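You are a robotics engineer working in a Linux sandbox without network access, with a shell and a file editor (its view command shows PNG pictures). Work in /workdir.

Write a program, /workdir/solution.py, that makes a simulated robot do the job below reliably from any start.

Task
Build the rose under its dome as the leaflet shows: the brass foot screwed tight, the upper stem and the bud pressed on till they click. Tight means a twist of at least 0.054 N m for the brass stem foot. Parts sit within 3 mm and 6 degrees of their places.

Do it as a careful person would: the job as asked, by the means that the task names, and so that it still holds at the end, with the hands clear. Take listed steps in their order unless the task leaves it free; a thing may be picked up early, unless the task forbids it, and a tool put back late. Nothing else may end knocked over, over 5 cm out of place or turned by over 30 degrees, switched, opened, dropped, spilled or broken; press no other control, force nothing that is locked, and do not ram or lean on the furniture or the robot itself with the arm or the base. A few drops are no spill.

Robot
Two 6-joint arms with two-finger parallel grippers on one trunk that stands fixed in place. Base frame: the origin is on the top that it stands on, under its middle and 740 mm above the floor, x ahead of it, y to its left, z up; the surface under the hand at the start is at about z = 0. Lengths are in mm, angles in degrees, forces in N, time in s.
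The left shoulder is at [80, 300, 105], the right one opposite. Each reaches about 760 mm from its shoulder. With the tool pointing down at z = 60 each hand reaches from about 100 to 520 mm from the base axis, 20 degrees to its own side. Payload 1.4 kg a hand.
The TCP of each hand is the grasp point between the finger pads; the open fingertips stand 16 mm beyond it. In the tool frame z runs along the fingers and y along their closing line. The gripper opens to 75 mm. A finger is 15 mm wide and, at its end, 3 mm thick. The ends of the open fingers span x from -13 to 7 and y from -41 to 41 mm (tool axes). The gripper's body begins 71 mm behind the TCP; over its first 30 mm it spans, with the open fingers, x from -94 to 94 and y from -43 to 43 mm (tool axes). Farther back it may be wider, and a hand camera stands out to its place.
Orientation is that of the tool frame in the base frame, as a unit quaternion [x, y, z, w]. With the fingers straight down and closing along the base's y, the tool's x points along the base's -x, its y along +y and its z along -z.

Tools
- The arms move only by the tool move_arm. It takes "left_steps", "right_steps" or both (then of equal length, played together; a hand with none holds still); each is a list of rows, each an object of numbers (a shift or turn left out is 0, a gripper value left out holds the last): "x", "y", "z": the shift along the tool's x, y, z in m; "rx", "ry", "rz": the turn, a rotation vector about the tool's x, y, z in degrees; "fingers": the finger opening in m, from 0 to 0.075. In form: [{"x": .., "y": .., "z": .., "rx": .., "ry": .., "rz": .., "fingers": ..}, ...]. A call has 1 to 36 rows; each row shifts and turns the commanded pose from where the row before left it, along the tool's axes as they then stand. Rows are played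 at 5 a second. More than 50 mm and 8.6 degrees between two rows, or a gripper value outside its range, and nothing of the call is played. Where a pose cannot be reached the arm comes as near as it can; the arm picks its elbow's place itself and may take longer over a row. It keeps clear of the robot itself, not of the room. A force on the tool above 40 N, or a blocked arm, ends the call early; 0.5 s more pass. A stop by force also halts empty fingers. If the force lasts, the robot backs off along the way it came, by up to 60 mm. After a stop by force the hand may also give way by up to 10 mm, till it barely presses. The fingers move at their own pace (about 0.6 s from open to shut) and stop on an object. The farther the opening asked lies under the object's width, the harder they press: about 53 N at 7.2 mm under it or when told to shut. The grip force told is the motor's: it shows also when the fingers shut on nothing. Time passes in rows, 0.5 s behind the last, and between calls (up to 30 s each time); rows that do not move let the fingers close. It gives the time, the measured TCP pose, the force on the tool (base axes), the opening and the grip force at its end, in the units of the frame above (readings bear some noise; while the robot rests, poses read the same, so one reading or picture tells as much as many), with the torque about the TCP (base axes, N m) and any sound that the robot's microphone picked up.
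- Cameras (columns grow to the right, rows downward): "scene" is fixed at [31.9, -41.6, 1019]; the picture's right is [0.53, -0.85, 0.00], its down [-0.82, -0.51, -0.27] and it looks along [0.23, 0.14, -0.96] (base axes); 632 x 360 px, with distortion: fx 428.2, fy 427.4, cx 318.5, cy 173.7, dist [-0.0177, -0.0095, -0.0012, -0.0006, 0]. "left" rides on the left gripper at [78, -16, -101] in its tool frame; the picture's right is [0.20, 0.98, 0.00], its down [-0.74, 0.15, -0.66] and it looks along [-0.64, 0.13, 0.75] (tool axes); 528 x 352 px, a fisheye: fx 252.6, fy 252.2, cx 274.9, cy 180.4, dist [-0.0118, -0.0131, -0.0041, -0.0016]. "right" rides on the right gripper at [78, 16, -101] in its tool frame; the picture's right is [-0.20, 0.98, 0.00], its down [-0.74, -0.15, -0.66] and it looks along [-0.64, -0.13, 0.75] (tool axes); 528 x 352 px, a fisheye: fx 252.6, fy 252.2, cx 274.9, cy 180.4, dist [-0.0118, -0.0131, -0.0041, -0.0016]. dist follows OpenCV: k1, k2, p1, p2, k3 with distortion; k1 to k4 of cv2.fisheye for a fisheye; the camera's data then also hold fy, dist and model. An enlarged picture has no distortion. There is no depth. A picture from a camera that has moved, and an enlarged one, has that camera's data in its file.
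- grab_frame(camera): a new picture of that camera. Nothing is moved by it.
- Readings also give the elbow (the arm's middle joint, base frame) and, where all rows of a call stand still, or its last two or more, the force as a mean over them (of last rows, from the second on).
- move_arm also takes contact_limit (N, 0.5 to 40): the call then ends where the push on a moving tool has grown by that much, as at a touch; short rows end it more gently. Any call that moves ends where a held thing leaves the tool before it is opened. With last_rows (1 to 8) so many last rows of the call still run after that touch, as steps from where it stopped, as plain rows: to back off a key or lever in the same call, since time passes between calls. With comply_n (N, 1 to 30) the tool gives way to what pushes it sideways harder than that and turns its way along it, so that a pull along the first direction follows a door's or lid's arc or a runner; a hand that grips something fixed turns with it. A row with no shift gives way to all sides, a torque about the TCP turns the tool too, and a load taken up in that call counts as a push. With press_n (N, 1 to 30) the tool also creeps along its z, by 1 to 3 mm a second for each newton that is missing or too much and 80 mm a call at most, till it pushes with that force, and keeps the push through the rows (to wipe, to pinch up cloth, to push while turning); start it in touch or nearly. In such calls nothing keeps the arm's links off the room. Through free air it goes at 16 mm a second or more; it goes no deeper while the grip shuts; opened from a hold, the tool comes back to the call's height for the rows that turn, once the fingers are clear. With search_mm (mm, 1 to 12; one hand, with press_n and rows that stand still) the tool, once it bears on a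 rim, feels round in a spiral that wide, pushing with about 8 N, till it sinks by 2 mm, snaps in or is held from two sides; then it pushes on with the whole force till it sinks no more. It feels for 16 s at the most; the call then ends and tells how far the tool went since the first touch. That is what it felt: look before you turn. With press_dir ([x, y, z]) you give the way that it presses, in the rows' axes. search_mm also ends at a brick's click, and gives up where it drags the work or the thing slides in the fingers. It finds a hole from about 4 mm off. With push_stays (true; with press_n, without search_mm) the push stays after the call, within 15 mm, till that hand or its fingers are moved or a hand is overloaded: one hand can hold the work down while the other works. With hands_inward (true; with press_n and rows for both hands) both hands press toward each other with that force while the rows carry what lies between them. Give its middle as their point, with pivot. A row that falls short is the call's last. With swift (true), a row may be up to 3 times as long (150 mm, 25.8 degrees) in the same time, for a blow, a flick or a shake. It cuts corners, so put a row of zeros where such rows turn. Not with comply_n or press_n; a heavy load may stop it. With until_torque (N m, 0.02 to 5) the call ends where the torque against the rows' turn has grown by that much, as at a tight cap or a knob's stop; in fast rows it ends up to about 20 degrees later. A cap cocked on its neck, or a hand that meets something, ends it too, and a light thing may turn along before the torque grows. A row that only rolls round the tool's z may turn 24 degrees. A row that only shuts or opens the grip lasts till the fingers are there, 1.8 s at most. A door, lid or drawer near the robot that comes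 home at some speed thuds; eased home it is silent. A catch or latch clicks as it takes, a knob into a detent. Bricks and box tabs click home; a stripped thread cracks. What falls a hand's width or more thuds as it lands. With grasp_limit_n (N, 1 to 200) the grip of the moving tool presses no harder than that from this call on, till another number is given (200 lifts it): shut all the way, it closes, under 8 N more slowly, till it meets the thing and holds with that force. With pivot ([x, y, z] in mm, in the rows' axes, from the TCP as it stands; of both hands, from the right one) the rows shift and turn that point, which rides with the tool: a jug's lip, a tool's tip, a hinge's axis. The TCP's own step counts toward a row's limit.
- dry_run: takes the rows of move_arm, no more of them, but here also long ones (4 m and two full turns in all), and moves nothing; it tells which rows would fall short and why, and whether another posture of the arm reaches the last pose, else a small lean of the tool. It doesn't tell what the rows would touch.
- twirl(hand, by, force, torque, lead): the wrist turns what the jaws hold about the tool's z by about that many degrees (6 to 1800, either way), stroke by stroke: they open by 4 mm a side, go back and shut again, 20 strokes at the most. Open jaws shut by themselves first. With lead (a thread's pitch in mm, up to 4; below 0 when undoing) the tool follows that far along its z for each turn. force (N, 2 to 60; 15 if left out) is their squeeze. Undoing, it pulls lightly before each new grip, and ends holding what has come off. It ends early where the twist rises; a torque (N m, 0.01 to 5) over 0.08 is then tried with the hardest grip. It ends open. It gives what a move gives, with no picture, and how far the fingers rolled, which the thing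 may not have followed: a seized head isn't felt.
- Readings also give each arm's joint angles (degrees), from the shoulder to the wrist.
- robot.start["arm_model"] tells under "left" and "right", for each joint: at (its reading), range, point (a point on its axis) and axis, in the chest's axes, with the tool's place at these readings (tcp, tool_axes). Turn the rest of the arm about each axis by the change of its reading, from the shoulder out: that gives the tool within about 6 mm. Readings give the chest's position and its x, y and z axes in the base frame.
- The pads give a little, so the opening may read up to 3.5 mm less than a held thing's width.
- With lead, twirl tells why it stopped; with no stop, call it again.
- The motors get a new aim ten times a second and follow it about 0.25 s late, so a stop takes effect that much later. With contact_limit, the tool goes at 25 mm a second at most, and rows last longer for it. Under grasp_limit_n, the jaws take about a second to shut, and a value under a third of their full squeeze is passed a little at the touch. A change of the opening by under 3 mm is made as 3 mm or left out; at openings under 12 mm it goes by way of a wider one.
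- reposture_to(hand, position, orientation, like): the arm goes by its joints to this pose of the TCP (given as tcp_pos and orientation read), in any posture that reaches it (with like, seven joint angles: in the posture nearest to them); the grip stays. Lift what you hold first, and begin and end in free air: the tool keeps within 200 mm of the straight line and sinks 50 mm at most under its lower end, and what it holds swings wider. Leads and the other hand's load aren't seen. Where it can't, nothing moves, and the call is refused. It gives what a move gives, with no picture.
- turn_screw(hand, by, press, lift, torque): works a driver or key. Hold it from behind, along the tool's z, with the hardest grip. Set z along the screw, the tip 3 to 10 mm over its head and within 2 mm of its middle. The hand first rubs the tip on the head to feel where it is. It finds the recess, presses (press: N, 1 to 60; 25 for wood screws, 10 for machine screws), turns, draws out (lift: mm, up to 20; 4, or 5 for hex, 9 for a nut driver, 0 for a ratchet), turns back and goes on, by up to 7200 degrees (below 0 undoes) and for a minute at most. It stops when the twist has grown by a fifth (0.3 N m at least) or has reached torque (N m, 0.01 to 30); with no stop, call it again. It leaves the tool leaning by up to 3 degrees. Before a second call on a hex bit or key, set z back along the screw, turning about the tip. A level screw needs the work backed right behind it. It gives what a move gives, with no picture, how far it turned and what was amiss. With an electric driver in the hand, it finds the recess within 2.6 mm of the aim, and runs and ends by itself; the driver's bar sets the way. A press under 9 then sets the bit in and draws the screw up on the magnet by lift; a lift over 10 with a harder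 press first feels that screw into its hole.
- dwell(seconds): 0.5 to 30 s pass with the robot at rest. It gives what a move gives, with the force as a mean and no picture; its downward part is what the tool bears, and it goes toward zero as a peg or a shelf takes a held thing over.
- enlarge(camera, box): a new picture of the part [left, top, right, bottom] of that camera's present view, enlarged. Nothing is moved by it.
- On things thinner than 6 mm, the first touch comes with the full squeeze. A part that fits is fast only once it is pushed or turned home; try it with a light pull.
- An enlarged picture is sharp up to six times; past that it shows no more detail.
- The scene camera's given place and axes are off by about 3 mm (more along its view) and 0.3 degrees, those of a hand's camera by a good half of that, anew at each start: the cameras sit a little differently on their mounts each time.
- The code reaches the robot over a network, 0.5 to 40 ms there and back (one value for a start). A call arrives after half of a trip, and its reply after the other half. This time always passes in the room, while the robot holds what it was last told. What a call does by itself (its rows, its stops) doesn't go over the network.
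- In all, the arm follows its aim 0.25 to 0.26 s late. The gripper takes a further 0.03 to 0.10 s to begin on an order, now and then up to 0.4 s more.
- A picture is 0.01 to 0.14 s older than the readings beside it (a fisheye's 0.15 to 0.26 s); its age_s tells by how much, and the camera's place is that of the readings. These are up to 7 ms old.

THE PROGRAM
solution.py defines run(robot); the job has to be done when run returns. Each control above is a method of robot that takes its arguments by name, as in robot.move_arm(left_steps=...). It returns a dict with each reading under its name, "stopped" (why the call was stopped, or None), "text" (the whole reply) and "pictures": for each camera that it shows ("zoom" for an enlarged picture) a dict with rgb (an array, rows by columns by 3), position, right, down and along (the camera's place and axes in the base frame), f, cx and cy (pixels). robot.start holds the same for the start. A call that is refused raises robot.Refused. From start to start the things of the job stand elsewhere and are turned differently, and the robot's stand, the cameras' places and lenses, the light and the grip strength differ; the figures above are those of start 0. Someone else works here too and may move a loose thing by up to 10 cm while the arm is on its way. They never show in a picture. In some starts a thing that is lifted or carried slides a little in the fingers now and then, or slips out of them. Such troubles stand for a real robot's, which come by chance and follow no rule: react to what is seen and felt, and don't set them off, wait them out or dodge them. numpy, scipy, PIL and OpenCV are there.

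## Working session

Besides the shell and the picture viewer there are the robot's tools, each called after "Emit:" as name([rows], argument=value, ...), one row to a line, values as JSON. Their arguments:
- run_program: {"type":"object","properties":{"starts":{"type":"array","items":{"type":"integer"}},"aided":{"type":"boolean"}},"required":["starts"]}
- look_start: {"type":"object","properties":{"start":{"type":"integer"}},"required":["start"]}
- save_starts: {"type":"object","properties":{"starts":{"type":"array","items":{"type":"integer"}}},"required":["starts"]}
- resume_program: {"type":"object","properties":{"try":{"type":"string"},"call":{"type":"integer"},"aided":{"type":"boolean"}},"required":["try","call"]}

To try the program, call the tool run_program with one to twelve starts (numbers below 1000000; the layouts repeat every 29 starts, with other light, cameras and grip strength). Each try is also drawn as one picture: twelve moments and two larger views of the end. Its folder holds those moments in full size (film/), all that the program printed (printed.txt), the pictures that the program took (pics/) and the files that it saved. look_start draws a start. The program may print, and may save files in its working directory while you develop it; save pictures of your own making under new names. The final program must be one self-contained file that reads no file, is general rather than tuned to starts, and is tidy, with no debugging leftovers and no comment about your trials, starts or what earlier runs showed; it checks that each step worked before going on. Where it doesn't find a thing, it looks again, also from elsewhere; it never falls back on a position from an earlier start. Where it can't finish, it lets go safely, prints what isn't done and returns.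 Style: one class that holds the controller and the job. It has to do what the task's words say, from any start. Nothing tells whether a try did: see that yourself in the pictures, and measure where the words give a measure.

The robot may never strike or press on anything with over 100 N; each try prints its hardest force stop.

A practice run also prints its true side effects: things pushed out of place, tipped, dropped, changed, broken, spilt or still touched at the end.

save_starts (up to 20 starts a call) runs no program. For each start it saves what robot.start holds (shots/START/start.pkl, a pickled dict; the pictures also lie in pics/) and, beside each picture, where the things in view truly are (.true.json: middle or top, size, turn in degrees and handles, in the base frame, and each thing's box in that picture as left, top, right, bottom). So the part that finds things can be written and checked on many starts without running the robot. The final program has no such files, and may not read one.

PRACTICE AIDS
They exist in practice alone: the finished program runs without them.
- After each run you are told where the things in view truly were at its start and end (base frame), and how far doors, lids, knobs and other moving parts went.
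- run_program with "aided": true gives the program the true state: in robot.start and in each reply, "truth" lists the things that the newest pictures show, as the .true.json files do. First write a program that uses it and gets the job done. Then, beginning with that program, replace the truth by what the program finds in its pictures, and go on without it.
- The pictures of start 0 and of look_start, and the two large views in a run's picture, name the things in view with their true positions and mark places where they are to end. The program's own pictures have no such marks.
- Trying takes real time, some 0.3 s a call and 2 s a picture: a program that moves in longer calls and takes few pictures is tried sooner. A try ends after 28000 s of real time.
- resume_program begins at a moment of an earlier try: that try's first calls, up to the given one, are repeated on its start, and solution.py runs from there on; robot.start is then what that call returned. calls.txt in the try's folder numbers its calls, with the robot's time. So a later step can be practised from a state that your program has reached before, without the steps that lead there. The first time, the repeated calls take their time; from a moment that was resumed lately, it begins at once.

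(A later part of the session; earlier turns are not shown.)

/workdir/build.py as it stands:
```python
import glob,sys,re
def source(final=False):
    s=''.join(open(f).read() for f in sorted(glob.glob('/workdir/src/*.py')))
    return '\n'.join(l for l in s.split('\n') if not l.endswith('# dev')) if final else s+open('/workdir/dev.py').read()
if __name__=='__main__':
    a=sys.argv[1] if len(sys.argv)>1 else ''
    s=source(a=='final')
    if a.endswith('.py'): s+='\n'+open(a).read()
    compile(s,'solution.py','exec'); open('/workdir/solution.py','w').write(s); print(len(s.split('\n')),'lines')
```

```bash
cd /workdir; ls; wc -l src/*.py dev.py lab.py build.py x*.py
```

```text
base.py
build.py
dev.py
exp.py
fit.py
lab.py
mont.py
off.py
pics
runs
see.py
shots
solution.py
src
start0
t1.py
t2.py
t3.py
t4.py
t5.py
t6.py
tmp
views.py
vis.py
x1.py
x10.py
x2.py
x3.py
x4.py
x5.py
x6.py
x7.py
x8.py
x9.py
xl.py
  230 src/a_geometry.py
   90 src/b_parts.py
  224 src/c_vision.py
  330 src/d_motion.py
  152 src/e_look.py
  160 src/f_handle.py
   58 src/g_plan.py
   70 dev.py
   71 lab.py
    9 build.py
   18 x1.py
    9 x10.py
   13 x2.py
   13 x3.py
   15 x4.py
   13 x5.py
   12 x6.py
   11 x7.py
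   17 x8.py
   25 x9.py
    7 xl.py
 1547 total
```

```bash
cd /workdir; cat src/a_geometry.py src/b_parts.py src/c_vision.py
```

```text
"""Builds the rose under its dome with two soft arms, guided by their hand cameras.

Lengths are in mm, angles in degrees, forces in N; poses are 4 x 4 matrices in the base frame.
The arms calibrate themselves on the plinth. Every part is modelled as a solid of revolution
whose outline is fitted to enlarged pictures, on the table and again in the hand.
"""
from types import SimpleNamespace

import cv2
import numpy as np
from scipy.optimize import least_squares
from scipy.sparse.csgraph import dijkstra
from scipy.spatial.transform import Rotation

HANDS = ('left', 'right')
SIDE = {'left': -1, 'right': 1}
UP = np.array([0., 0., 1.])
DOWNWARD = np.diag([-1., 1., -1.])

# The arm: joint ranges, and how each joint gives way.
LOWER = np.array([-148, -88, 28, -88, 14, -118.])
UPPER = np.array([173, 118, 175, 88, 166, 118.])
FRICTION = np.array([0.6, 0.6, 1.05, 1.3, 1., 0.8])
SCATTER = np.array([0.1, 0.25, 0.25, 0.14, 0.1, 0.12])
BACKLASH = np.array([0.19, 0.06, 0.06, 0.11, 0.1, 0.])
STIFFNESS = np.array([80., 80., 80., 10., 10., 10.])
LEVERS = np.array([5.5, 6., 5.5, 4., 3., 1.6])
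WRIST_TO_TCP = np.array([44., 0., 166.3])
TOOL_AT_ZERO = np.array([[0., 0., 1.], [0., 1., 0.], [-1., 0., 0.]])

# A finger, slice by slice from its tip: z, x of its back, x of its front, thickness.
FINGER = np.array([(16, -5, 7, 3), (4, -14, 7, 6), (-9, -24, 7, 10), (-20, -33, 7, 13), (-30, -42, 7, 17),
                   (-43, -58, 7, 22), (-51, -77, 7, 26), (-60, -94, 7, 29), (-75, -94, 7, 29)], float)


def unit(v):
    v = np.asarray(v, float)
    return v / (np.linalg.norm(v, axis=-1, keepdims=True) + 1e-12)


def norm(v):
    return np.linalg.norm(v, axis=-1)


def turn(axis, angle):
    """Rotation matrices about the x, y or z axis (0, 1, 2)."""
    a = np.radians(angle)
    i, j = (axis + 1) % 3, (axis + 2) % 3
    R = np.zeros(np.shape(a) + (3, 3))
    R[..., axis, axis] = 1
    R[..., i, i] = R[..., j, j] = np.cos(a)
    R[..., j, i] = np.sin(a)
    R[..., i, j] = -np.sin(a)
    return R


def rotation(vector):
    return Rotation.from_rotvec(vector, degrees=True).as_matrix()


def rotvec(R):
    return Rotation.from_matrix(R).as_rotvec(degrees=True)


def angle_between(a, b):
    return np.degrees(np.arccos(np.clip((unit(a) * unit(b)).sum(-1), -1, 1)))


def swing(a, b):
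    """The smallest rotation that takes direction a to direction b."""
    return rotation(unit(np.cross(a, b)) * angle_between(a, b))


def pose(R=None, p=(0, 0, 0)):
    R, p = np.eye(3) if R is None else np.asarray(R), np.asarray(p, float)
    T = np.zeros(np.broadcast_shapes(R.shape[:-2], p.shape[:-1]) + (4, 4))
    T[..., :3, :3], T[..., :3, 3], T[..., 3, 3] = R, p, 1
    return T


def axis_pose(axis, p):
    """A pose at p whose z lies along the axis."""
    z = unit(axis)
    x = unit(np.cross([0, 1, 0] if abs(z[1]) < 0.9 else [1, 0, 0], z))
    return pose(np.c_[x, np.cross(z, x), z], p)


def inverse(T):
    return np.linalg.inv(T)


def apply(T, points):
    return np.asarray(points, float) @ np.swapaxes(T[..., :3, :3], -1, -2) + (
        T[..., None, :3, 3] if np.ndim(points) > 1 else T[..., :3, 3])


def shifted(T, by):
    return pose(None, by) @ T


def grid(*values):
    """All combinations of the values, one flat array for each."""
    return [g.ravel() for g in np.meshgrid(*[np.asarray(v, float) for v in values], indexing='ij')]


def arm_base(hand):
    return np.array([60., -300. * SIDE[hand], 105.])


def chain(hand, q):
    """Tool pose for joint angles q, with shoulder, elbow, forearm end, wrist and wrist motor."""
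    q, side = np.moveaxis(np.asarray(q, float), -1, 0), SIDE[hand]
    R = turn(2, side * q[0])
    shoulder = arm_base(hand) + R @ [20., 0, 0]
    R = R @ turn(1, q[1])
    elbow = shoulder + R @ [0, 0, 264.]
    R = R @ turn(1, q[2] - 90)
    forearm = elbow + R @ [245., 0, 60]
    R = R @ turn(1, q[3])
    wrist = forearm + R @ [74.1, 0, 0]
    motor = wrist + R @ [0, 0, 62.]
    R = R @ turn(2, -side * (q[4] - 90)) @ turn(0, side * q[5]) @ TOOL_AT_ZERO
    return pose(R, wrist + R @ WRIST_TO_TCP), (shoulder, elbow, forearm, wrist, motor)


def forward(hand, q):
    return chain(hand, q)[0]


def solve_joints(hand, T):
    """Joint angles for tool poses; NaN where the arm is too short."""
    side, R = SIDE[hand], T[..., :3, :3]
    w = T[..., :3, 3] - R @ WRIST_TO_TCP - arm_base(hand)
    heading = np.degrees(np.arctan2(w[..., 1], w[..., 0]))
    M = turn(2, -heading) @ R @ TOOL_AT_ZERO.T
    yaw = np.degrees(np.arcsin(np.clip(M[..., 1, 0], -1, 1)))
    pitch = np.arctan2(-M[..., 2, 0], M[..., 0, 0])
    pitch = np.where(pitch < -2.1, pitch + 2 * np.pi, pitch)
    roll = np.degrees(np.arctan2(-M[..., 1, 2], M[..., 1, 1]))
    u = np.hypot(w[..., 0], w[..., 1]) - 20 - 74.1 * np.cos(pitch)
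    v = w[..., 2] + 74.1 * np.sin(pitch)
    length = np.hypot(245, 60)
    c = (u * u + v * v - 264 ** 2 - length ** 2) / (2 * 264 * length)
    bend = np.arccos(np.where(abs(c) < 0.98, c, np.nan))
    lift = np.degrees(np.arctan2(u, v) - np.arctan2(length * np.sin(bend), 264 + length * c))
    elbow = np.degrees(bend + np.arctan2(60, 245))
    wrist = np.degrees(pitch) - (lift + elbow - 90)
    return np.stack([side * heading, lift, elbow, wrist, 90 - side * yaw, side * roll], -1)


def jacobian(hand, q):
    """Shift (mm) and turn (degrees) of the tool for one degree of each joint."""
    T, U = forward(hand, q), forward(hand, q + 0.01 * np.eye(6))
    return np.c_[U[:, :3, 3] - T[:3, 3], rotvec(U[:, :3, :3] @ T[:3, :3].T)].T / 0.01


def weight_torques(hand, q):
    """Roughly what the arm's own weight puts on shoulder, elbow and wrist (N m)."""
    T, (shoulder, elbow, forearm, wrist, _) = chain(hand, q)
    out = unit((shoulder - arm_base(hand)))
    masses = [(1.4, (shoulder + elbow) / 2), (1., (elbow + forearm) / 2), (1.4, wrist + 35 * T[..., :3, 2])]
    return np.stack([sum(m * ((p - joint) * out).sum(-1) for m, p in masses[k:]) * 0.00981
                     for k, joint in enumerate((shoulder, elbow, forearm))], -1)


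def lag_terms(hand, q, directions):
    """What a joint's lag behind its command depends on: its direction, and the weight it bears."""
    load = weight_torques(hand, q) @ np.eye(6)[1:4]
    return np.stack([directions, directions * abs(load), load, np.ones(6)], -1)


def yielding(hand, q, force, point):
    """How far the commands must lead the joints for a point of the tool to push with a force."""
    J = jacobian(hand, q)
    lever = forward(hand, q)[:3, :3] @ point
    torques = np.degrees(J[:3].T @ force) / 1000 + J[3:].T @ np.cross(lever, force) / 1000
    return np.degrees(torques / STIFFNESS)


def finger_points(opening):
    """Points on both fingers in the tool frame: [finger, slice, point, xyz]."""
    z, back, front, thick = FINGER.T
    xs = [(front, 0), (front, 1), ((front + back) / 2, 0), ((front + back) / 2, 1), (back, 0), (back, 0.7)]
    return np.array([np.stack([np.c_[x, s * (opening / 2 + k * thick), z] for x, k in xs], 1) for s in (-1, 1)])


def arm_spheres(hand, q, opening):
    """Centres and radii of spheres that cover the hand and the arm, and how many are the hand's."""
    T, (shoulder, elbow, forearm, wrist, motor) = chain(hand, q)
    fingers = finger_points(opening).reshape(-1, 3)
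    body = [(x, y, -82, 14) for x in (-82, -44, -6) for y in (-36, 0, 36)]
    body += [(-44, 0, -115, 32), (-44, 0, -145, 32), (15, 0, -118, 9), (40, 8 * SIDE[hand], -116, 9),
             (62, 12 * SIDE[hand], -114, 9), (86, 17 * SIDE[hand], -110, 21)]
    local = np.r_[np.c_[fingers, np.zeros(len(fingers))], body]
    links = [(wrist, 36), (motor, 40), (forearm, 42)]
    links += [(forearm + (elbow - forearm) * t, 45) for t in (0.2, 0.4, 0.6, 0.8, 1)]
    links += [(elbow + (shoulder - elbow) * t, 42) for t in (0.2, 0.4, 0.6, 0.8, 1)]
    centres = np.concatenate([apply(T, local[:, :3]), np.stack([p for p, _ in links], -2)], -2)
    return centres, np.r_[local[:, 3], [r for _, r in links]], len(local)


def box_distance(points, T, half):
    d = abs((points - T[:3, 3]) @ T[:3, :3]) - half
    return norm(np.maximum(d, 0)) + np.minimum(d.max(-1), 0)


def cylinder_distance(points, T, radius, bottom, top):
    v = points - T[:3, 3]
    height = v @ T[:3, 2]
    out = np.sqrt(np.maximum((v * v).sum(-1) - height ** 2, 0)) - radius
    up = np.maximum(bottom - height, height - top)
    return np.hypot(np.maximum(out, 0), np.maximum(up, 0)) + np.minimum(np.maximum(out, up), 0)


def between(A, B, fractions):
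    """Poses on the straight line from A to B."""
    t = np.asarray(fractions, float)[:, None]
    return pose(rotation(t * rotvec(B[:3, :3] @ A[:3, :3].T)) @ A[:3, :3], A[:3, 3] + t * (B[:3, 3] - A[:3, 3]))


def subdivide(corners, step):
    """Joint angles along a polygon, at most step degrees apart."""
    pieces = [np.linspace(a, b, 2 + int(abs(b - a).max() / step))[1:] for a, b in zip(corners, corners[1:])]
    return np.concatenate([corners[:1]] + pieces)


def eased(count):
    """Fractions of a way that begins and ends gently."""
    t = np.arange(1, count + 1) / count
    return t - np.sin(2 * np.pi * t) / 7


AREA = ((60., 580.), (-520., 600.))
BOARD_TOP = 9.
AMPLE = 14.
BOARD_HALF = np.array([135., 310., BOARD_TOP])
LEAFLET_HALF = np.array([40., 225., 160.])


def part(title, profile, regular=999, **details):
    """A part as a solid of revolution: (radius, height) from the middle of its foot to its top.

    Above the height called regular its outline is too ragged to be fitted."""
    profile = np.array(profile, float)
    return SimpleNamespace(title=title, profile=profile, radius=profile[:, 0].max(), height=profile[:, 1].max(),
                           middle=profile[:, 1].max() / 2, regular=regular, **details)


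SOCKET = [(0, 8), (2.8, 8), (2.8, 1.9), (4.7, 0), (7, 0), (7, 10.5)]

# hull: cylinders (radius, bottom, top). seat: height on the plinth. entry: how far above its seat it first
# meets what it goes on. grip: height on the part, depth along the fingers, width, opening and force.
PARTS = {
    'plinth': part('plinth', [
        (0, 0.5), (61.5, 0.5), (63, 2), (63, 9.8), (62.5, 11.4), (61.2, 12.9), (59.2, 14), (56.6, 14.7), (53.7, 15),
        (48, 15), (48, 19.9), (45.4, 23.1), (7.4, 23.1), (7.4, 35), (6.4, 36), (2.8, 36), (2.8, 43.4), (1.8, 45),
        (0, 45)], hull=[(63, 0, 15), (48, 15, 23), (8, 23, 45)], seat=0),
    'moss': part('moss ring', [(8.4, 0), (27.5, 0), (29, 4), (27.6, 9), (21.4, 11.8), (8.4, 12), (8.4, 0)],
                 hull=[(29, 0, 12)], seat=23.1, entry=22, grip=(6, 13, 57, 72, 6), weight=0.1, tilts=(0, 6, 12)),
    'foot': part('brass foot', [
        (0, 8), (3.2, 8), (3.2, 2), (4.6, 0), (9.7, 0), (9.7, 15.5), (8.9, 15.5), (6, 19.1), (3.5, 19.1), (3.5, 33.1),
        (6.1, 35.1), (6.1, 36.2), (3.3, 36.2), (3.3, 46.7), (2.2, 46.7), (2.2, 53.2), (1, 56.1), (0, 56.1)],
        hull=[(10, 0, 19), (6, 19, 37), (3.5, 37, 56)], seat=36, entry=9, grip=(9, 12.3, 19, 34, 20), weight=0.3, tilts=(0, 6, 12), lying=97.5),
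    'leaf': part('leaf trio', [(3.7, 0), (7.4, 0), (7.4, 9.4), (6.9, 10.1), (3.7, 10.1), (3.7, 0)],
                 hull=[(7.5, 0, 10), (41, 3, 14)], seat=72.2, entry=20, grip=(8.5, 13.5, 15, 21, 15), weight=0.05, tilts=(0, 6, 12)),
    'stem': part('upper stem', SOCKET + [
        (6.4, 11.1), (3.6, 11.1), (3.6, 15.1), (8.5, 19.1), (8.5, 28.3), (3.4, 28.3), (3.4, 34.8), (2.3, 34.8),
        (2.3, 41.1), (1.3, 43.6), (0, 43.6)],
        hull=[(8.5, 0, 28), (3.5, 28, 44)], seat=82.7, entry=9.5, grip=(23.5, 12.3, 17, 32, 30), weight=0.05, tilts=(6, 0, 12, 18, 24), lying=86.),
    'cup': part('petal cup', [
        (3.7, 0), (9, 0), (13, 1.3), (16.8, 3), (19.5, 4.8), (22, 7), (24.6, 9.8), (26.9, 13), (28.8, 16.4),
        (30.4, 20), (32, 24), (24, 27), (22, 17.1), (7, 2.9), (7, 5.8), (3.7, 5.8), (3.7, 0)], regular=17,
        hull=[(18, 0, 6), (29, 6, 26)], seat=111, entry=15.5, grip=(25, 6, 58, 75, 6), weight=0.1, tilts=(0, 6, 12, 18, 24, 30)),
    'bud': part('bud', SOCKET + [(12.1, 13), (15.9, 17), (17.8, 22), (19, 28), (18.2, 34.8), (12.8, 40), (0, 40)],
                regular=30, hull=[(7, 0, 11), (19, 11, 41)], seat=117.5, entry=9, grip=(29.5, 12, 37, 50, 30), weight=0.15, tilts=(18, 12, 24, 30, 36)),
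    'dome': part('dome', [
        (49.5, 0), (51.8, 0), (51.8, 4.8), (51.4, 4.8), (51.4, 114), (49.7, 124.4), (44.6, 133.9), (36.4, 142.1),
        (25.7, 148.4), (15.9, 151.8), (10.9, 152.9), (5.9, 157), (5.9, 162), (12, 166), (12, 176), (6.5, 180.4),
        (0, 181)], hull=[(53, 0, 134), (38, 134, 154), (12, 154, 181)], seat=15, entry=8,
        grip=(171, 6, 24, 44, 200), weight=1., tilts=(45, 37, 53, 61, 69)),
}


def leaflet_pose(x, y, yaw):
    """The pose of a box behind the leaflet's face, from the middle of its lower edge."""
    return pose(turn(2, yaw) @ turn(1, 26.8), [x, y, 0]) @ pose(None, [LEAFLET_HALF[0], 0, LEAFLET_HALF[2] - 15])


def grasp_pose(name, tilt, spin=0.):
    """The tool in a part's frame; a positive tilt lowers the camera beside the part."""
    height, depth = PARTS[name].grip[:2]
    R = turn(2, spin) @ turn(1, -np.asarray(tilt, float)) @ DOWNWARD
    return pose(R, height * UP - R @ [1, 0, depth])


def assembly(names):
    """The plinth with these parts on it, as one solid."""
    pieces = [PARTS[name].profile + [0, PARTS[name].seat] for name in ['plinth', *names]]
    a, b = np.concatenate([p[:-1] for p in pieces]), np.concatenate([p[1:] for p in pieces])
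    levels = np.unique(a[:, 1].round(3))
    heights = (levels[:, None] + [-1e-3, 1e-3]).ravel()
    t = (heights[:, None] - a[:, 1]) / (b[:, 1] - a[:, 1] + 1e-9)
    radii = np.where((t >= 0) & (t <= 1), a[:, 0] + t * (b[:, 0] - a[:, 0]), 0).max(1)
    outer = np.c_[radii, np.repeat(levels, 2)].astype(np.float32)
    return part('plinth', cv2.approxPolyDP(outer, 0.08, False)[:, 0])


def resting(name, spot, yaw, tilt):
    """Poses of a part that touches the floor, its foot over the spot, leaning toward yaw; x then points down."""
    r, h = PARTS[name].profile.T
    a = np.radians(np.asarray(tilt, float))[..., None]
    return pose(turn(2, yaw) @ turn(1, tilt), spot + (r * np.sin(a) - h * np.cos(a)).max(-1)[..., None] * UP)


def tilt_of(T):
    return angle_between(T[:3, 2], UP)


def heading_of(v):
    return np.degrees(np.arctan2(v[..., 1], v[..., 0]))


def contour(profile, eye, step):
    """Edges of a solid of revolution that show from the eye: points, tangents, normals, is-silhouette."""
    profile = np.asarray(profile, float)
    d = np.diff(profile, axis=0)
    normal = unit(np.c_[d[:, 1], -d[:, 0]])
    distance, heading, rows = np.hypot(eye[0], eye[1]) + 1e-9, np.arctan2(eye[1], eye[0]), []
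    for i, ((r, h), (nr, nz)) in enumerate(zip(profile, normal)):
        grazing = (r - nz * (eye[2] - h) / nr) / distance if abs(nr) > 1e-6 else 2
        if abs(grazing) < 1:
            n = max(1, round(norm(d[i]) / step))
            side = profile[i] + np.outer((np.arange(n) + 0.5) / n, d[i])
            for a in (np.arccos(grazing), -np.arccos(grazing)):
                rows.append(np.c_[side, np.tile([a, -nz, nr, 0, nr, nz, 1], (n, 1))])
        if i and r > 0:
            n = max(8, int(2 * np.pi * r / step))
            a = (np.arange(n) + 0.5) * 2 * np.pi / n
            before, after = [m[0] * (distance * np.cos(a) - r) + m[1] * (eye[2] - h) > 0 for m in normal[i - 1:i + 1]]
            rim = (before != after) & (d[i - 1, 0] * d[i, 1] > d[i - 1, 1] * d[i, 0])
            crease = before & after & (normal[i - 1] @ normal[i] < 0.9)
            mean = unit(normal[i - 1] + normal[i])
            rows.append(np.c_[np.tile([r, h], (n, 1)), a, np.tile([0, 0, 1, *mean], (n, 1)), rim][rim | crease])
    r, h, a, tr, tz, ta, nr, nz, rim = np.concatenate(rows).T
    c, s = np.cos(a + heading), np.sin(a + heading)
    points = np.c_[r * c, r * s, h]
    seen = ~hidden(profile, points, eye)
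    tangents, normals = np.c_[tr * c - ta * s, tr * s + ta * c, tz], np.c_[nr * c, nr * s, nz]
    return points[seen], tangents[seen], normals[seen], rim[seen] > 0


def hidden(profile, points, eye):
    """Which points the solid of revolution hides from the eye."""
    profile = np.asarray(profile, float)
    span = max(np.ptp(profile[:, 1]), 2 * profile[:, 0].max())
    along = points[:, None] + unit(eye - points)[:, None] * (span * np.linspace(0.08, 1, 40) ** 2)[:, None]
    r, h = np.hypot(along[..., 0], along[..., 1]), along[..., 2]
    inside = np.zeros(r.shape, bool)
    for (r0, h0), (r1, h1) in zip(profile, profile[1:]):
        if h0 != h1:
            t = (h - h0) / (h1 - h0)
            inside ^= (t >= 0) & (t < 1) & (r < r0 + t * (r1 - r0) - 0.05 * np.sign(h1 - h0))
    return inside.any(1)


def project(view, points):
    """Pixels of points of the base frame, in a pinhole or a fisheye picture."""
    X = (points - view.pose[:3, 3]) @ view.pose[:3, :3]
    if view.dist is None:
        scale = 1 / np.maximum(X[..., 2], 1)
    else:
        r = np.hypot(X[..., 0], X[..., 1]) + 1e-9
        a = np.arctan2(r, X[..., 2])
        scale = a * np.polyval([*view.dist[::-1], 1], np.minimum(a, 1.4) ** 2) / r
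    return view.centre + view.f * X[..., :2] * scale[..., None]


def sample(image, pixels, outside=0):
    pixels = np.clip(pixels, -9999, 9999).astype(np.float32)
    return cv2.remap(image, pixels[..., 0], pixels[..., 1], cv2.INTER_LINEAR, borderValue=outside)


def visible(view, pixels):
    return sample(view.free, pixels[None])[0] > 0.99 if len(pixels) else np.zeros(0, bool)


def cover(view, points, rim=2):
    """Marks what the hull of the points hides in the picture."""
    ahead = (points - view.pose[:3, 3]) @ view.pose[:3, 2] > 5
    if ahead.sum() > 2:
        hull = cv2.convexHull(np.clip(project(view, points[ahead]), -9999, 9999).astype(np.int32))
        cv2.fillConvexPoly(view.free, hull, 0)
        cv2.polylines(view.free, [hull], True, 0, 2 * rim + 1)


def mask_fingers(view, tool, opening):
    for finger in finger_points(opening):
        for k in range(len(finger) - 1):
            cover(view, apply(tool, finger[k:k + 2].reshape(-1, 3)), 2 + int(view.f / 120))
    if view.dist is not None:
        v, u = np.indices(view.free.shape)
        view.free[(v > 265) | (np.hypot(u - view.centre[0], v - view.centre[1]) > view.f)] = 0


def outline(view, shape, T, spacing):
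    """The edges of a shape at pose T: points, their pixels, outward directions there, is-silhouette."""
    eye = apply(inverse(T), view.pose[:3, 3])
    step = spacing * norm(eye - [0, 0, shape.middle]) / view.f
    edges = contour(shape.profile, eye, step)
    points, tangents, normals, rim = [a[edges[0][:, 2] <= shape.regular] for a in edges]
    points, tangents, normals = apply(T, points), tangents @ T[:3, :3].T, normals @ T[:3, :3].T
    pixels = project(view, points)
    across = unit(project(view, points + 0.05 * tangents) - pixels)[:, ::-1] * [1, -1]
    across *= np.where(((project(view, points + 0.05 * normals) - pixels) * across).sum(1) < 0, -1, 1)[:, None]
    return points, pixels, across, rim


def edge_maps(image, free, blur=1.5):
    """How clearly each pixel lies on an edge, for eight directions."""
    gx, gy = cv2.Sobel(image, cv2.CV_32F, 1, 0) / 8, cv2.Sobel(image, cv2.CV_32F, 0, 1) / 8
    xx, xy, yy = [(a * b).sum(2) for a, b in ((gx, gx), (gx, gy), (gy, gy))]
    maps = []
    for a in np.arange(8) * np.pi / 8:
        c, s = np.cos(a), np.sin(a)
        share = (c * c * xx + 2 * c * s * xy + s * s * yy) / (xx + yy + 0.01)
        maps.append(cv2.GaussianBlur((share ** 4).astype(np.float32), (0, 0), blur))
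    maps = np.array(maps)
    return (maps - maps.mean()) * (free > 0.99)


def edge_votes(maps, pixels, across, reach):
    """Mean edge strength under an outline for every second shift within reach."""
    direction = np.round(np.arctan2(across[:, 1], across[:, 0]) * 8 / np.pi).astype(int) % 8
    votes = np.zeros((reach + 1, reach + 1), np.float32)
    for (u, v), k in zip(np.round(pixels).astype(int) - reach, direction):
        i, j = max(0, (1 - v) // 2), max(0, (1 - u) // 2)
        if i <= reach and j <= reach:
            patch = maps[k, v + 2 * i:v + 2 * reach + 1:2, u + 2 * j:u + 2 * reach + 1:2]
            votes[i:i + patch.shape[0], j:j + patch.shape[1]] += patch
    return votes / max(len(pixels), 1)


def search(view, shape, guesses, reach, keep):
    """Shifts each guessed pose across the picture; gives the poses that lie best on edges."""
    if view.edges is None:
        view.edges = edge_maps(view.image, view.free)
    found = []
    for T in guesses:
        depth = (apply(T, [0, 0, shape.middle]) - view.pose[:3, 3]) @ view.pose[:3, 2]
        span = int(np.clip(reach * view.f / depth, 2, 160))
        _, pixels, across, _ = outline(view, shape, T, 5)
        votes = edge_votes(view.edges, pixels, across, span)
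        v, u = np.nonzero(votes == cv2.dilate(votes, np.ones((5, 5))))
        for k in np.argsort(-votes[v, u])[:keep]:
            by = np.array([2 * u[k] - span, 2 * v[k] - span]) * depth / view.f
            found.append((votes[v[k], u[k]], shifted(T, view.pose[:3, :2] @ by)))
    return [T for _, T in sorted(found, key=lambda item: -item[0])[:keep]]


def edges_near(image, pixels, across, reach):
    """Offsets and strengths of the edges met on a short line across each outline point."""
    steps = np.arange(-reach - 1, reach + 1.01, 0.5)
    lines = pixels[:, None] + steps[:, None] * across[:, None]
    aside = (across[:, ::-1] * [-1, 1])[:, None]
    values = sum(sample(image, lines + k * aside) for k in (-1.5, 0, 1.5)) / 3
    slope = norm(values[:, 2:] - values[:, :-2])
    a, b, c = slope[:, :-2], slope[:, 1:-1], slope[:, 2:]
    offsets = steps[2:-2] + np.clip(0.25 * (a - c) / np.minimum(a - 2 * b + c, -1e-9), -0.5, 0.5)
    return offsets, np.where((b >= a) & (b > c), b * b / (b * b + 0.25 ** 2), 0)


def refine(views, shape, T, prior, spread, widths=(5, 3, 2, 1.2, 0.8, 0.8)):
    """Pulls the outline onto the edges of the pictures, held by a prior pose and its covariance.

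    Gives the pose, the share of the outline that found an edge, and the covariance."""
    centre, firmness = np.array([0, 0, shape.middle]), inverse(spread)
    for width in widths:
        middle, parts = apply(T, centre), []
        for view in views:
            points, pixels, across, _ = outline(view, shape, T, 3)
            seen = visible(view, pixels)
            if seen.sum() >= 12:
                points, pixels, across = points[seen], pixels[seen], across[seen]
                slope = np.stack([((project(view, points + 0.01 * e) - pixels) * across).sum(1) / 0.01
                                  for e in np.eye(3)], 1)
                parts.append((np.c_[slope, np.radians(np.cross(points - middle, slope))],
                              *edges_near(view.image, pixels, across, int(2.5 * width + 2))))
        if not parts:
            return SimpleNamespace(pose=T, quality=0, spread=spread)
        J, offsets, strengths = map(np.concatenate, zip(*parts))
        pull = firmness @ np.r_[apply(prior, centre) - middle, rotvec(prior[:3, :3] @ T[:3, :3].T)]
        x = np.zeros(6)
        for _ in range(5):
            match = strengths * np.exp(-0.5 * ((offsets - (J @ x)[:, None]) / width) ** 2)
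            total = match.sum(1)
            weight = total / (total + 0.15) * np.minimum(total, 1) / (1.5 * max(width, 1)) ** 2
            H = J.T @ (J * weight[:, None]) + firmness
            x = np.linalg.solve(H, J.T @ (weight * (match * offsets).sum(1) / (total + 1e-9)) + pull)
        R = rotation(x[3:]) @ T[:3, :3]
        T = pose(R, middle + x[:3] - R @ centre)
    return SimpleNamespace(pose=T, quality=match.max(1).mean(), spread=inverse(H))


def covariance(across, along, tilt, spin=1., R=np.eye(3)):
    """Spread of a pose: shifts across and along the z of the frame R, turns off and about it."""
    A = np.kron(np.eye(2), R) * [across, across, along, tilt, tilt, spin]
    return A @ A.T


def locate(view, shape, guesses, spread, reach, keep=3):
    """The best fit of a shape within reach of the guessed poses."""
    fits = [refine([view], shape, T, T, spread) for T in search(view, shape, guesses, reach, keep)]
    return max(fits, key=lambda fit: fit.quality)


def top_view(view, height, cell=2.):
    """The picture as a map of the level plane at that height (rows along y, columns along x), and its free part."""
    x, y = np.meshgrid(np.arange(*AREA[0], cell), np.arange(*AREA[1], cell))
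    pixels = project(view, np.dstack([x, y, np.full(x.shape, height)]))
    return sample(view.image, pixels), sample(view.free, pixels)


def map_peaks(score, count, gap, cell=2.):
    """Places (x, y) of the highest peaks of a map, at least gap apart."""
    score, places = score.astype(np.float32), []
    for _ in range(count):
        v, u = np.unravel_index(score.argmax(), score.shape)
        places.append(np.array([AREA[0][0] + cell * u, AREA[1][0] + cell * v]))
        cv2.circle(score, (int(u), int(v)), int(gap / cell), -1e9, -1)
    return places


def outline_votes(maps, points, directions, cell=2.):
    """Mean edge strength under a flat outline, for each cell of the map as its origin."""
    steps = np.round(points / cell).astype(int)
    pad, (rows, columns) = abs(steps).max(), maps.shape[1:]
    padded = np.pad(maps, ((0, 0), (pad, pad), (pad, pad)))
    return sum(padded[round(a / 22.5) % 8, v:v + rows, u:u + columns]
               for (u, v), a in zip(steps + pad, directions)) / len(steps)


def ring_votes(maps, radius):
    a = np.arange(48) * 7.5
    return outline_votes(maps, radius * turn(2, a)[:, :2, 0], a)
```

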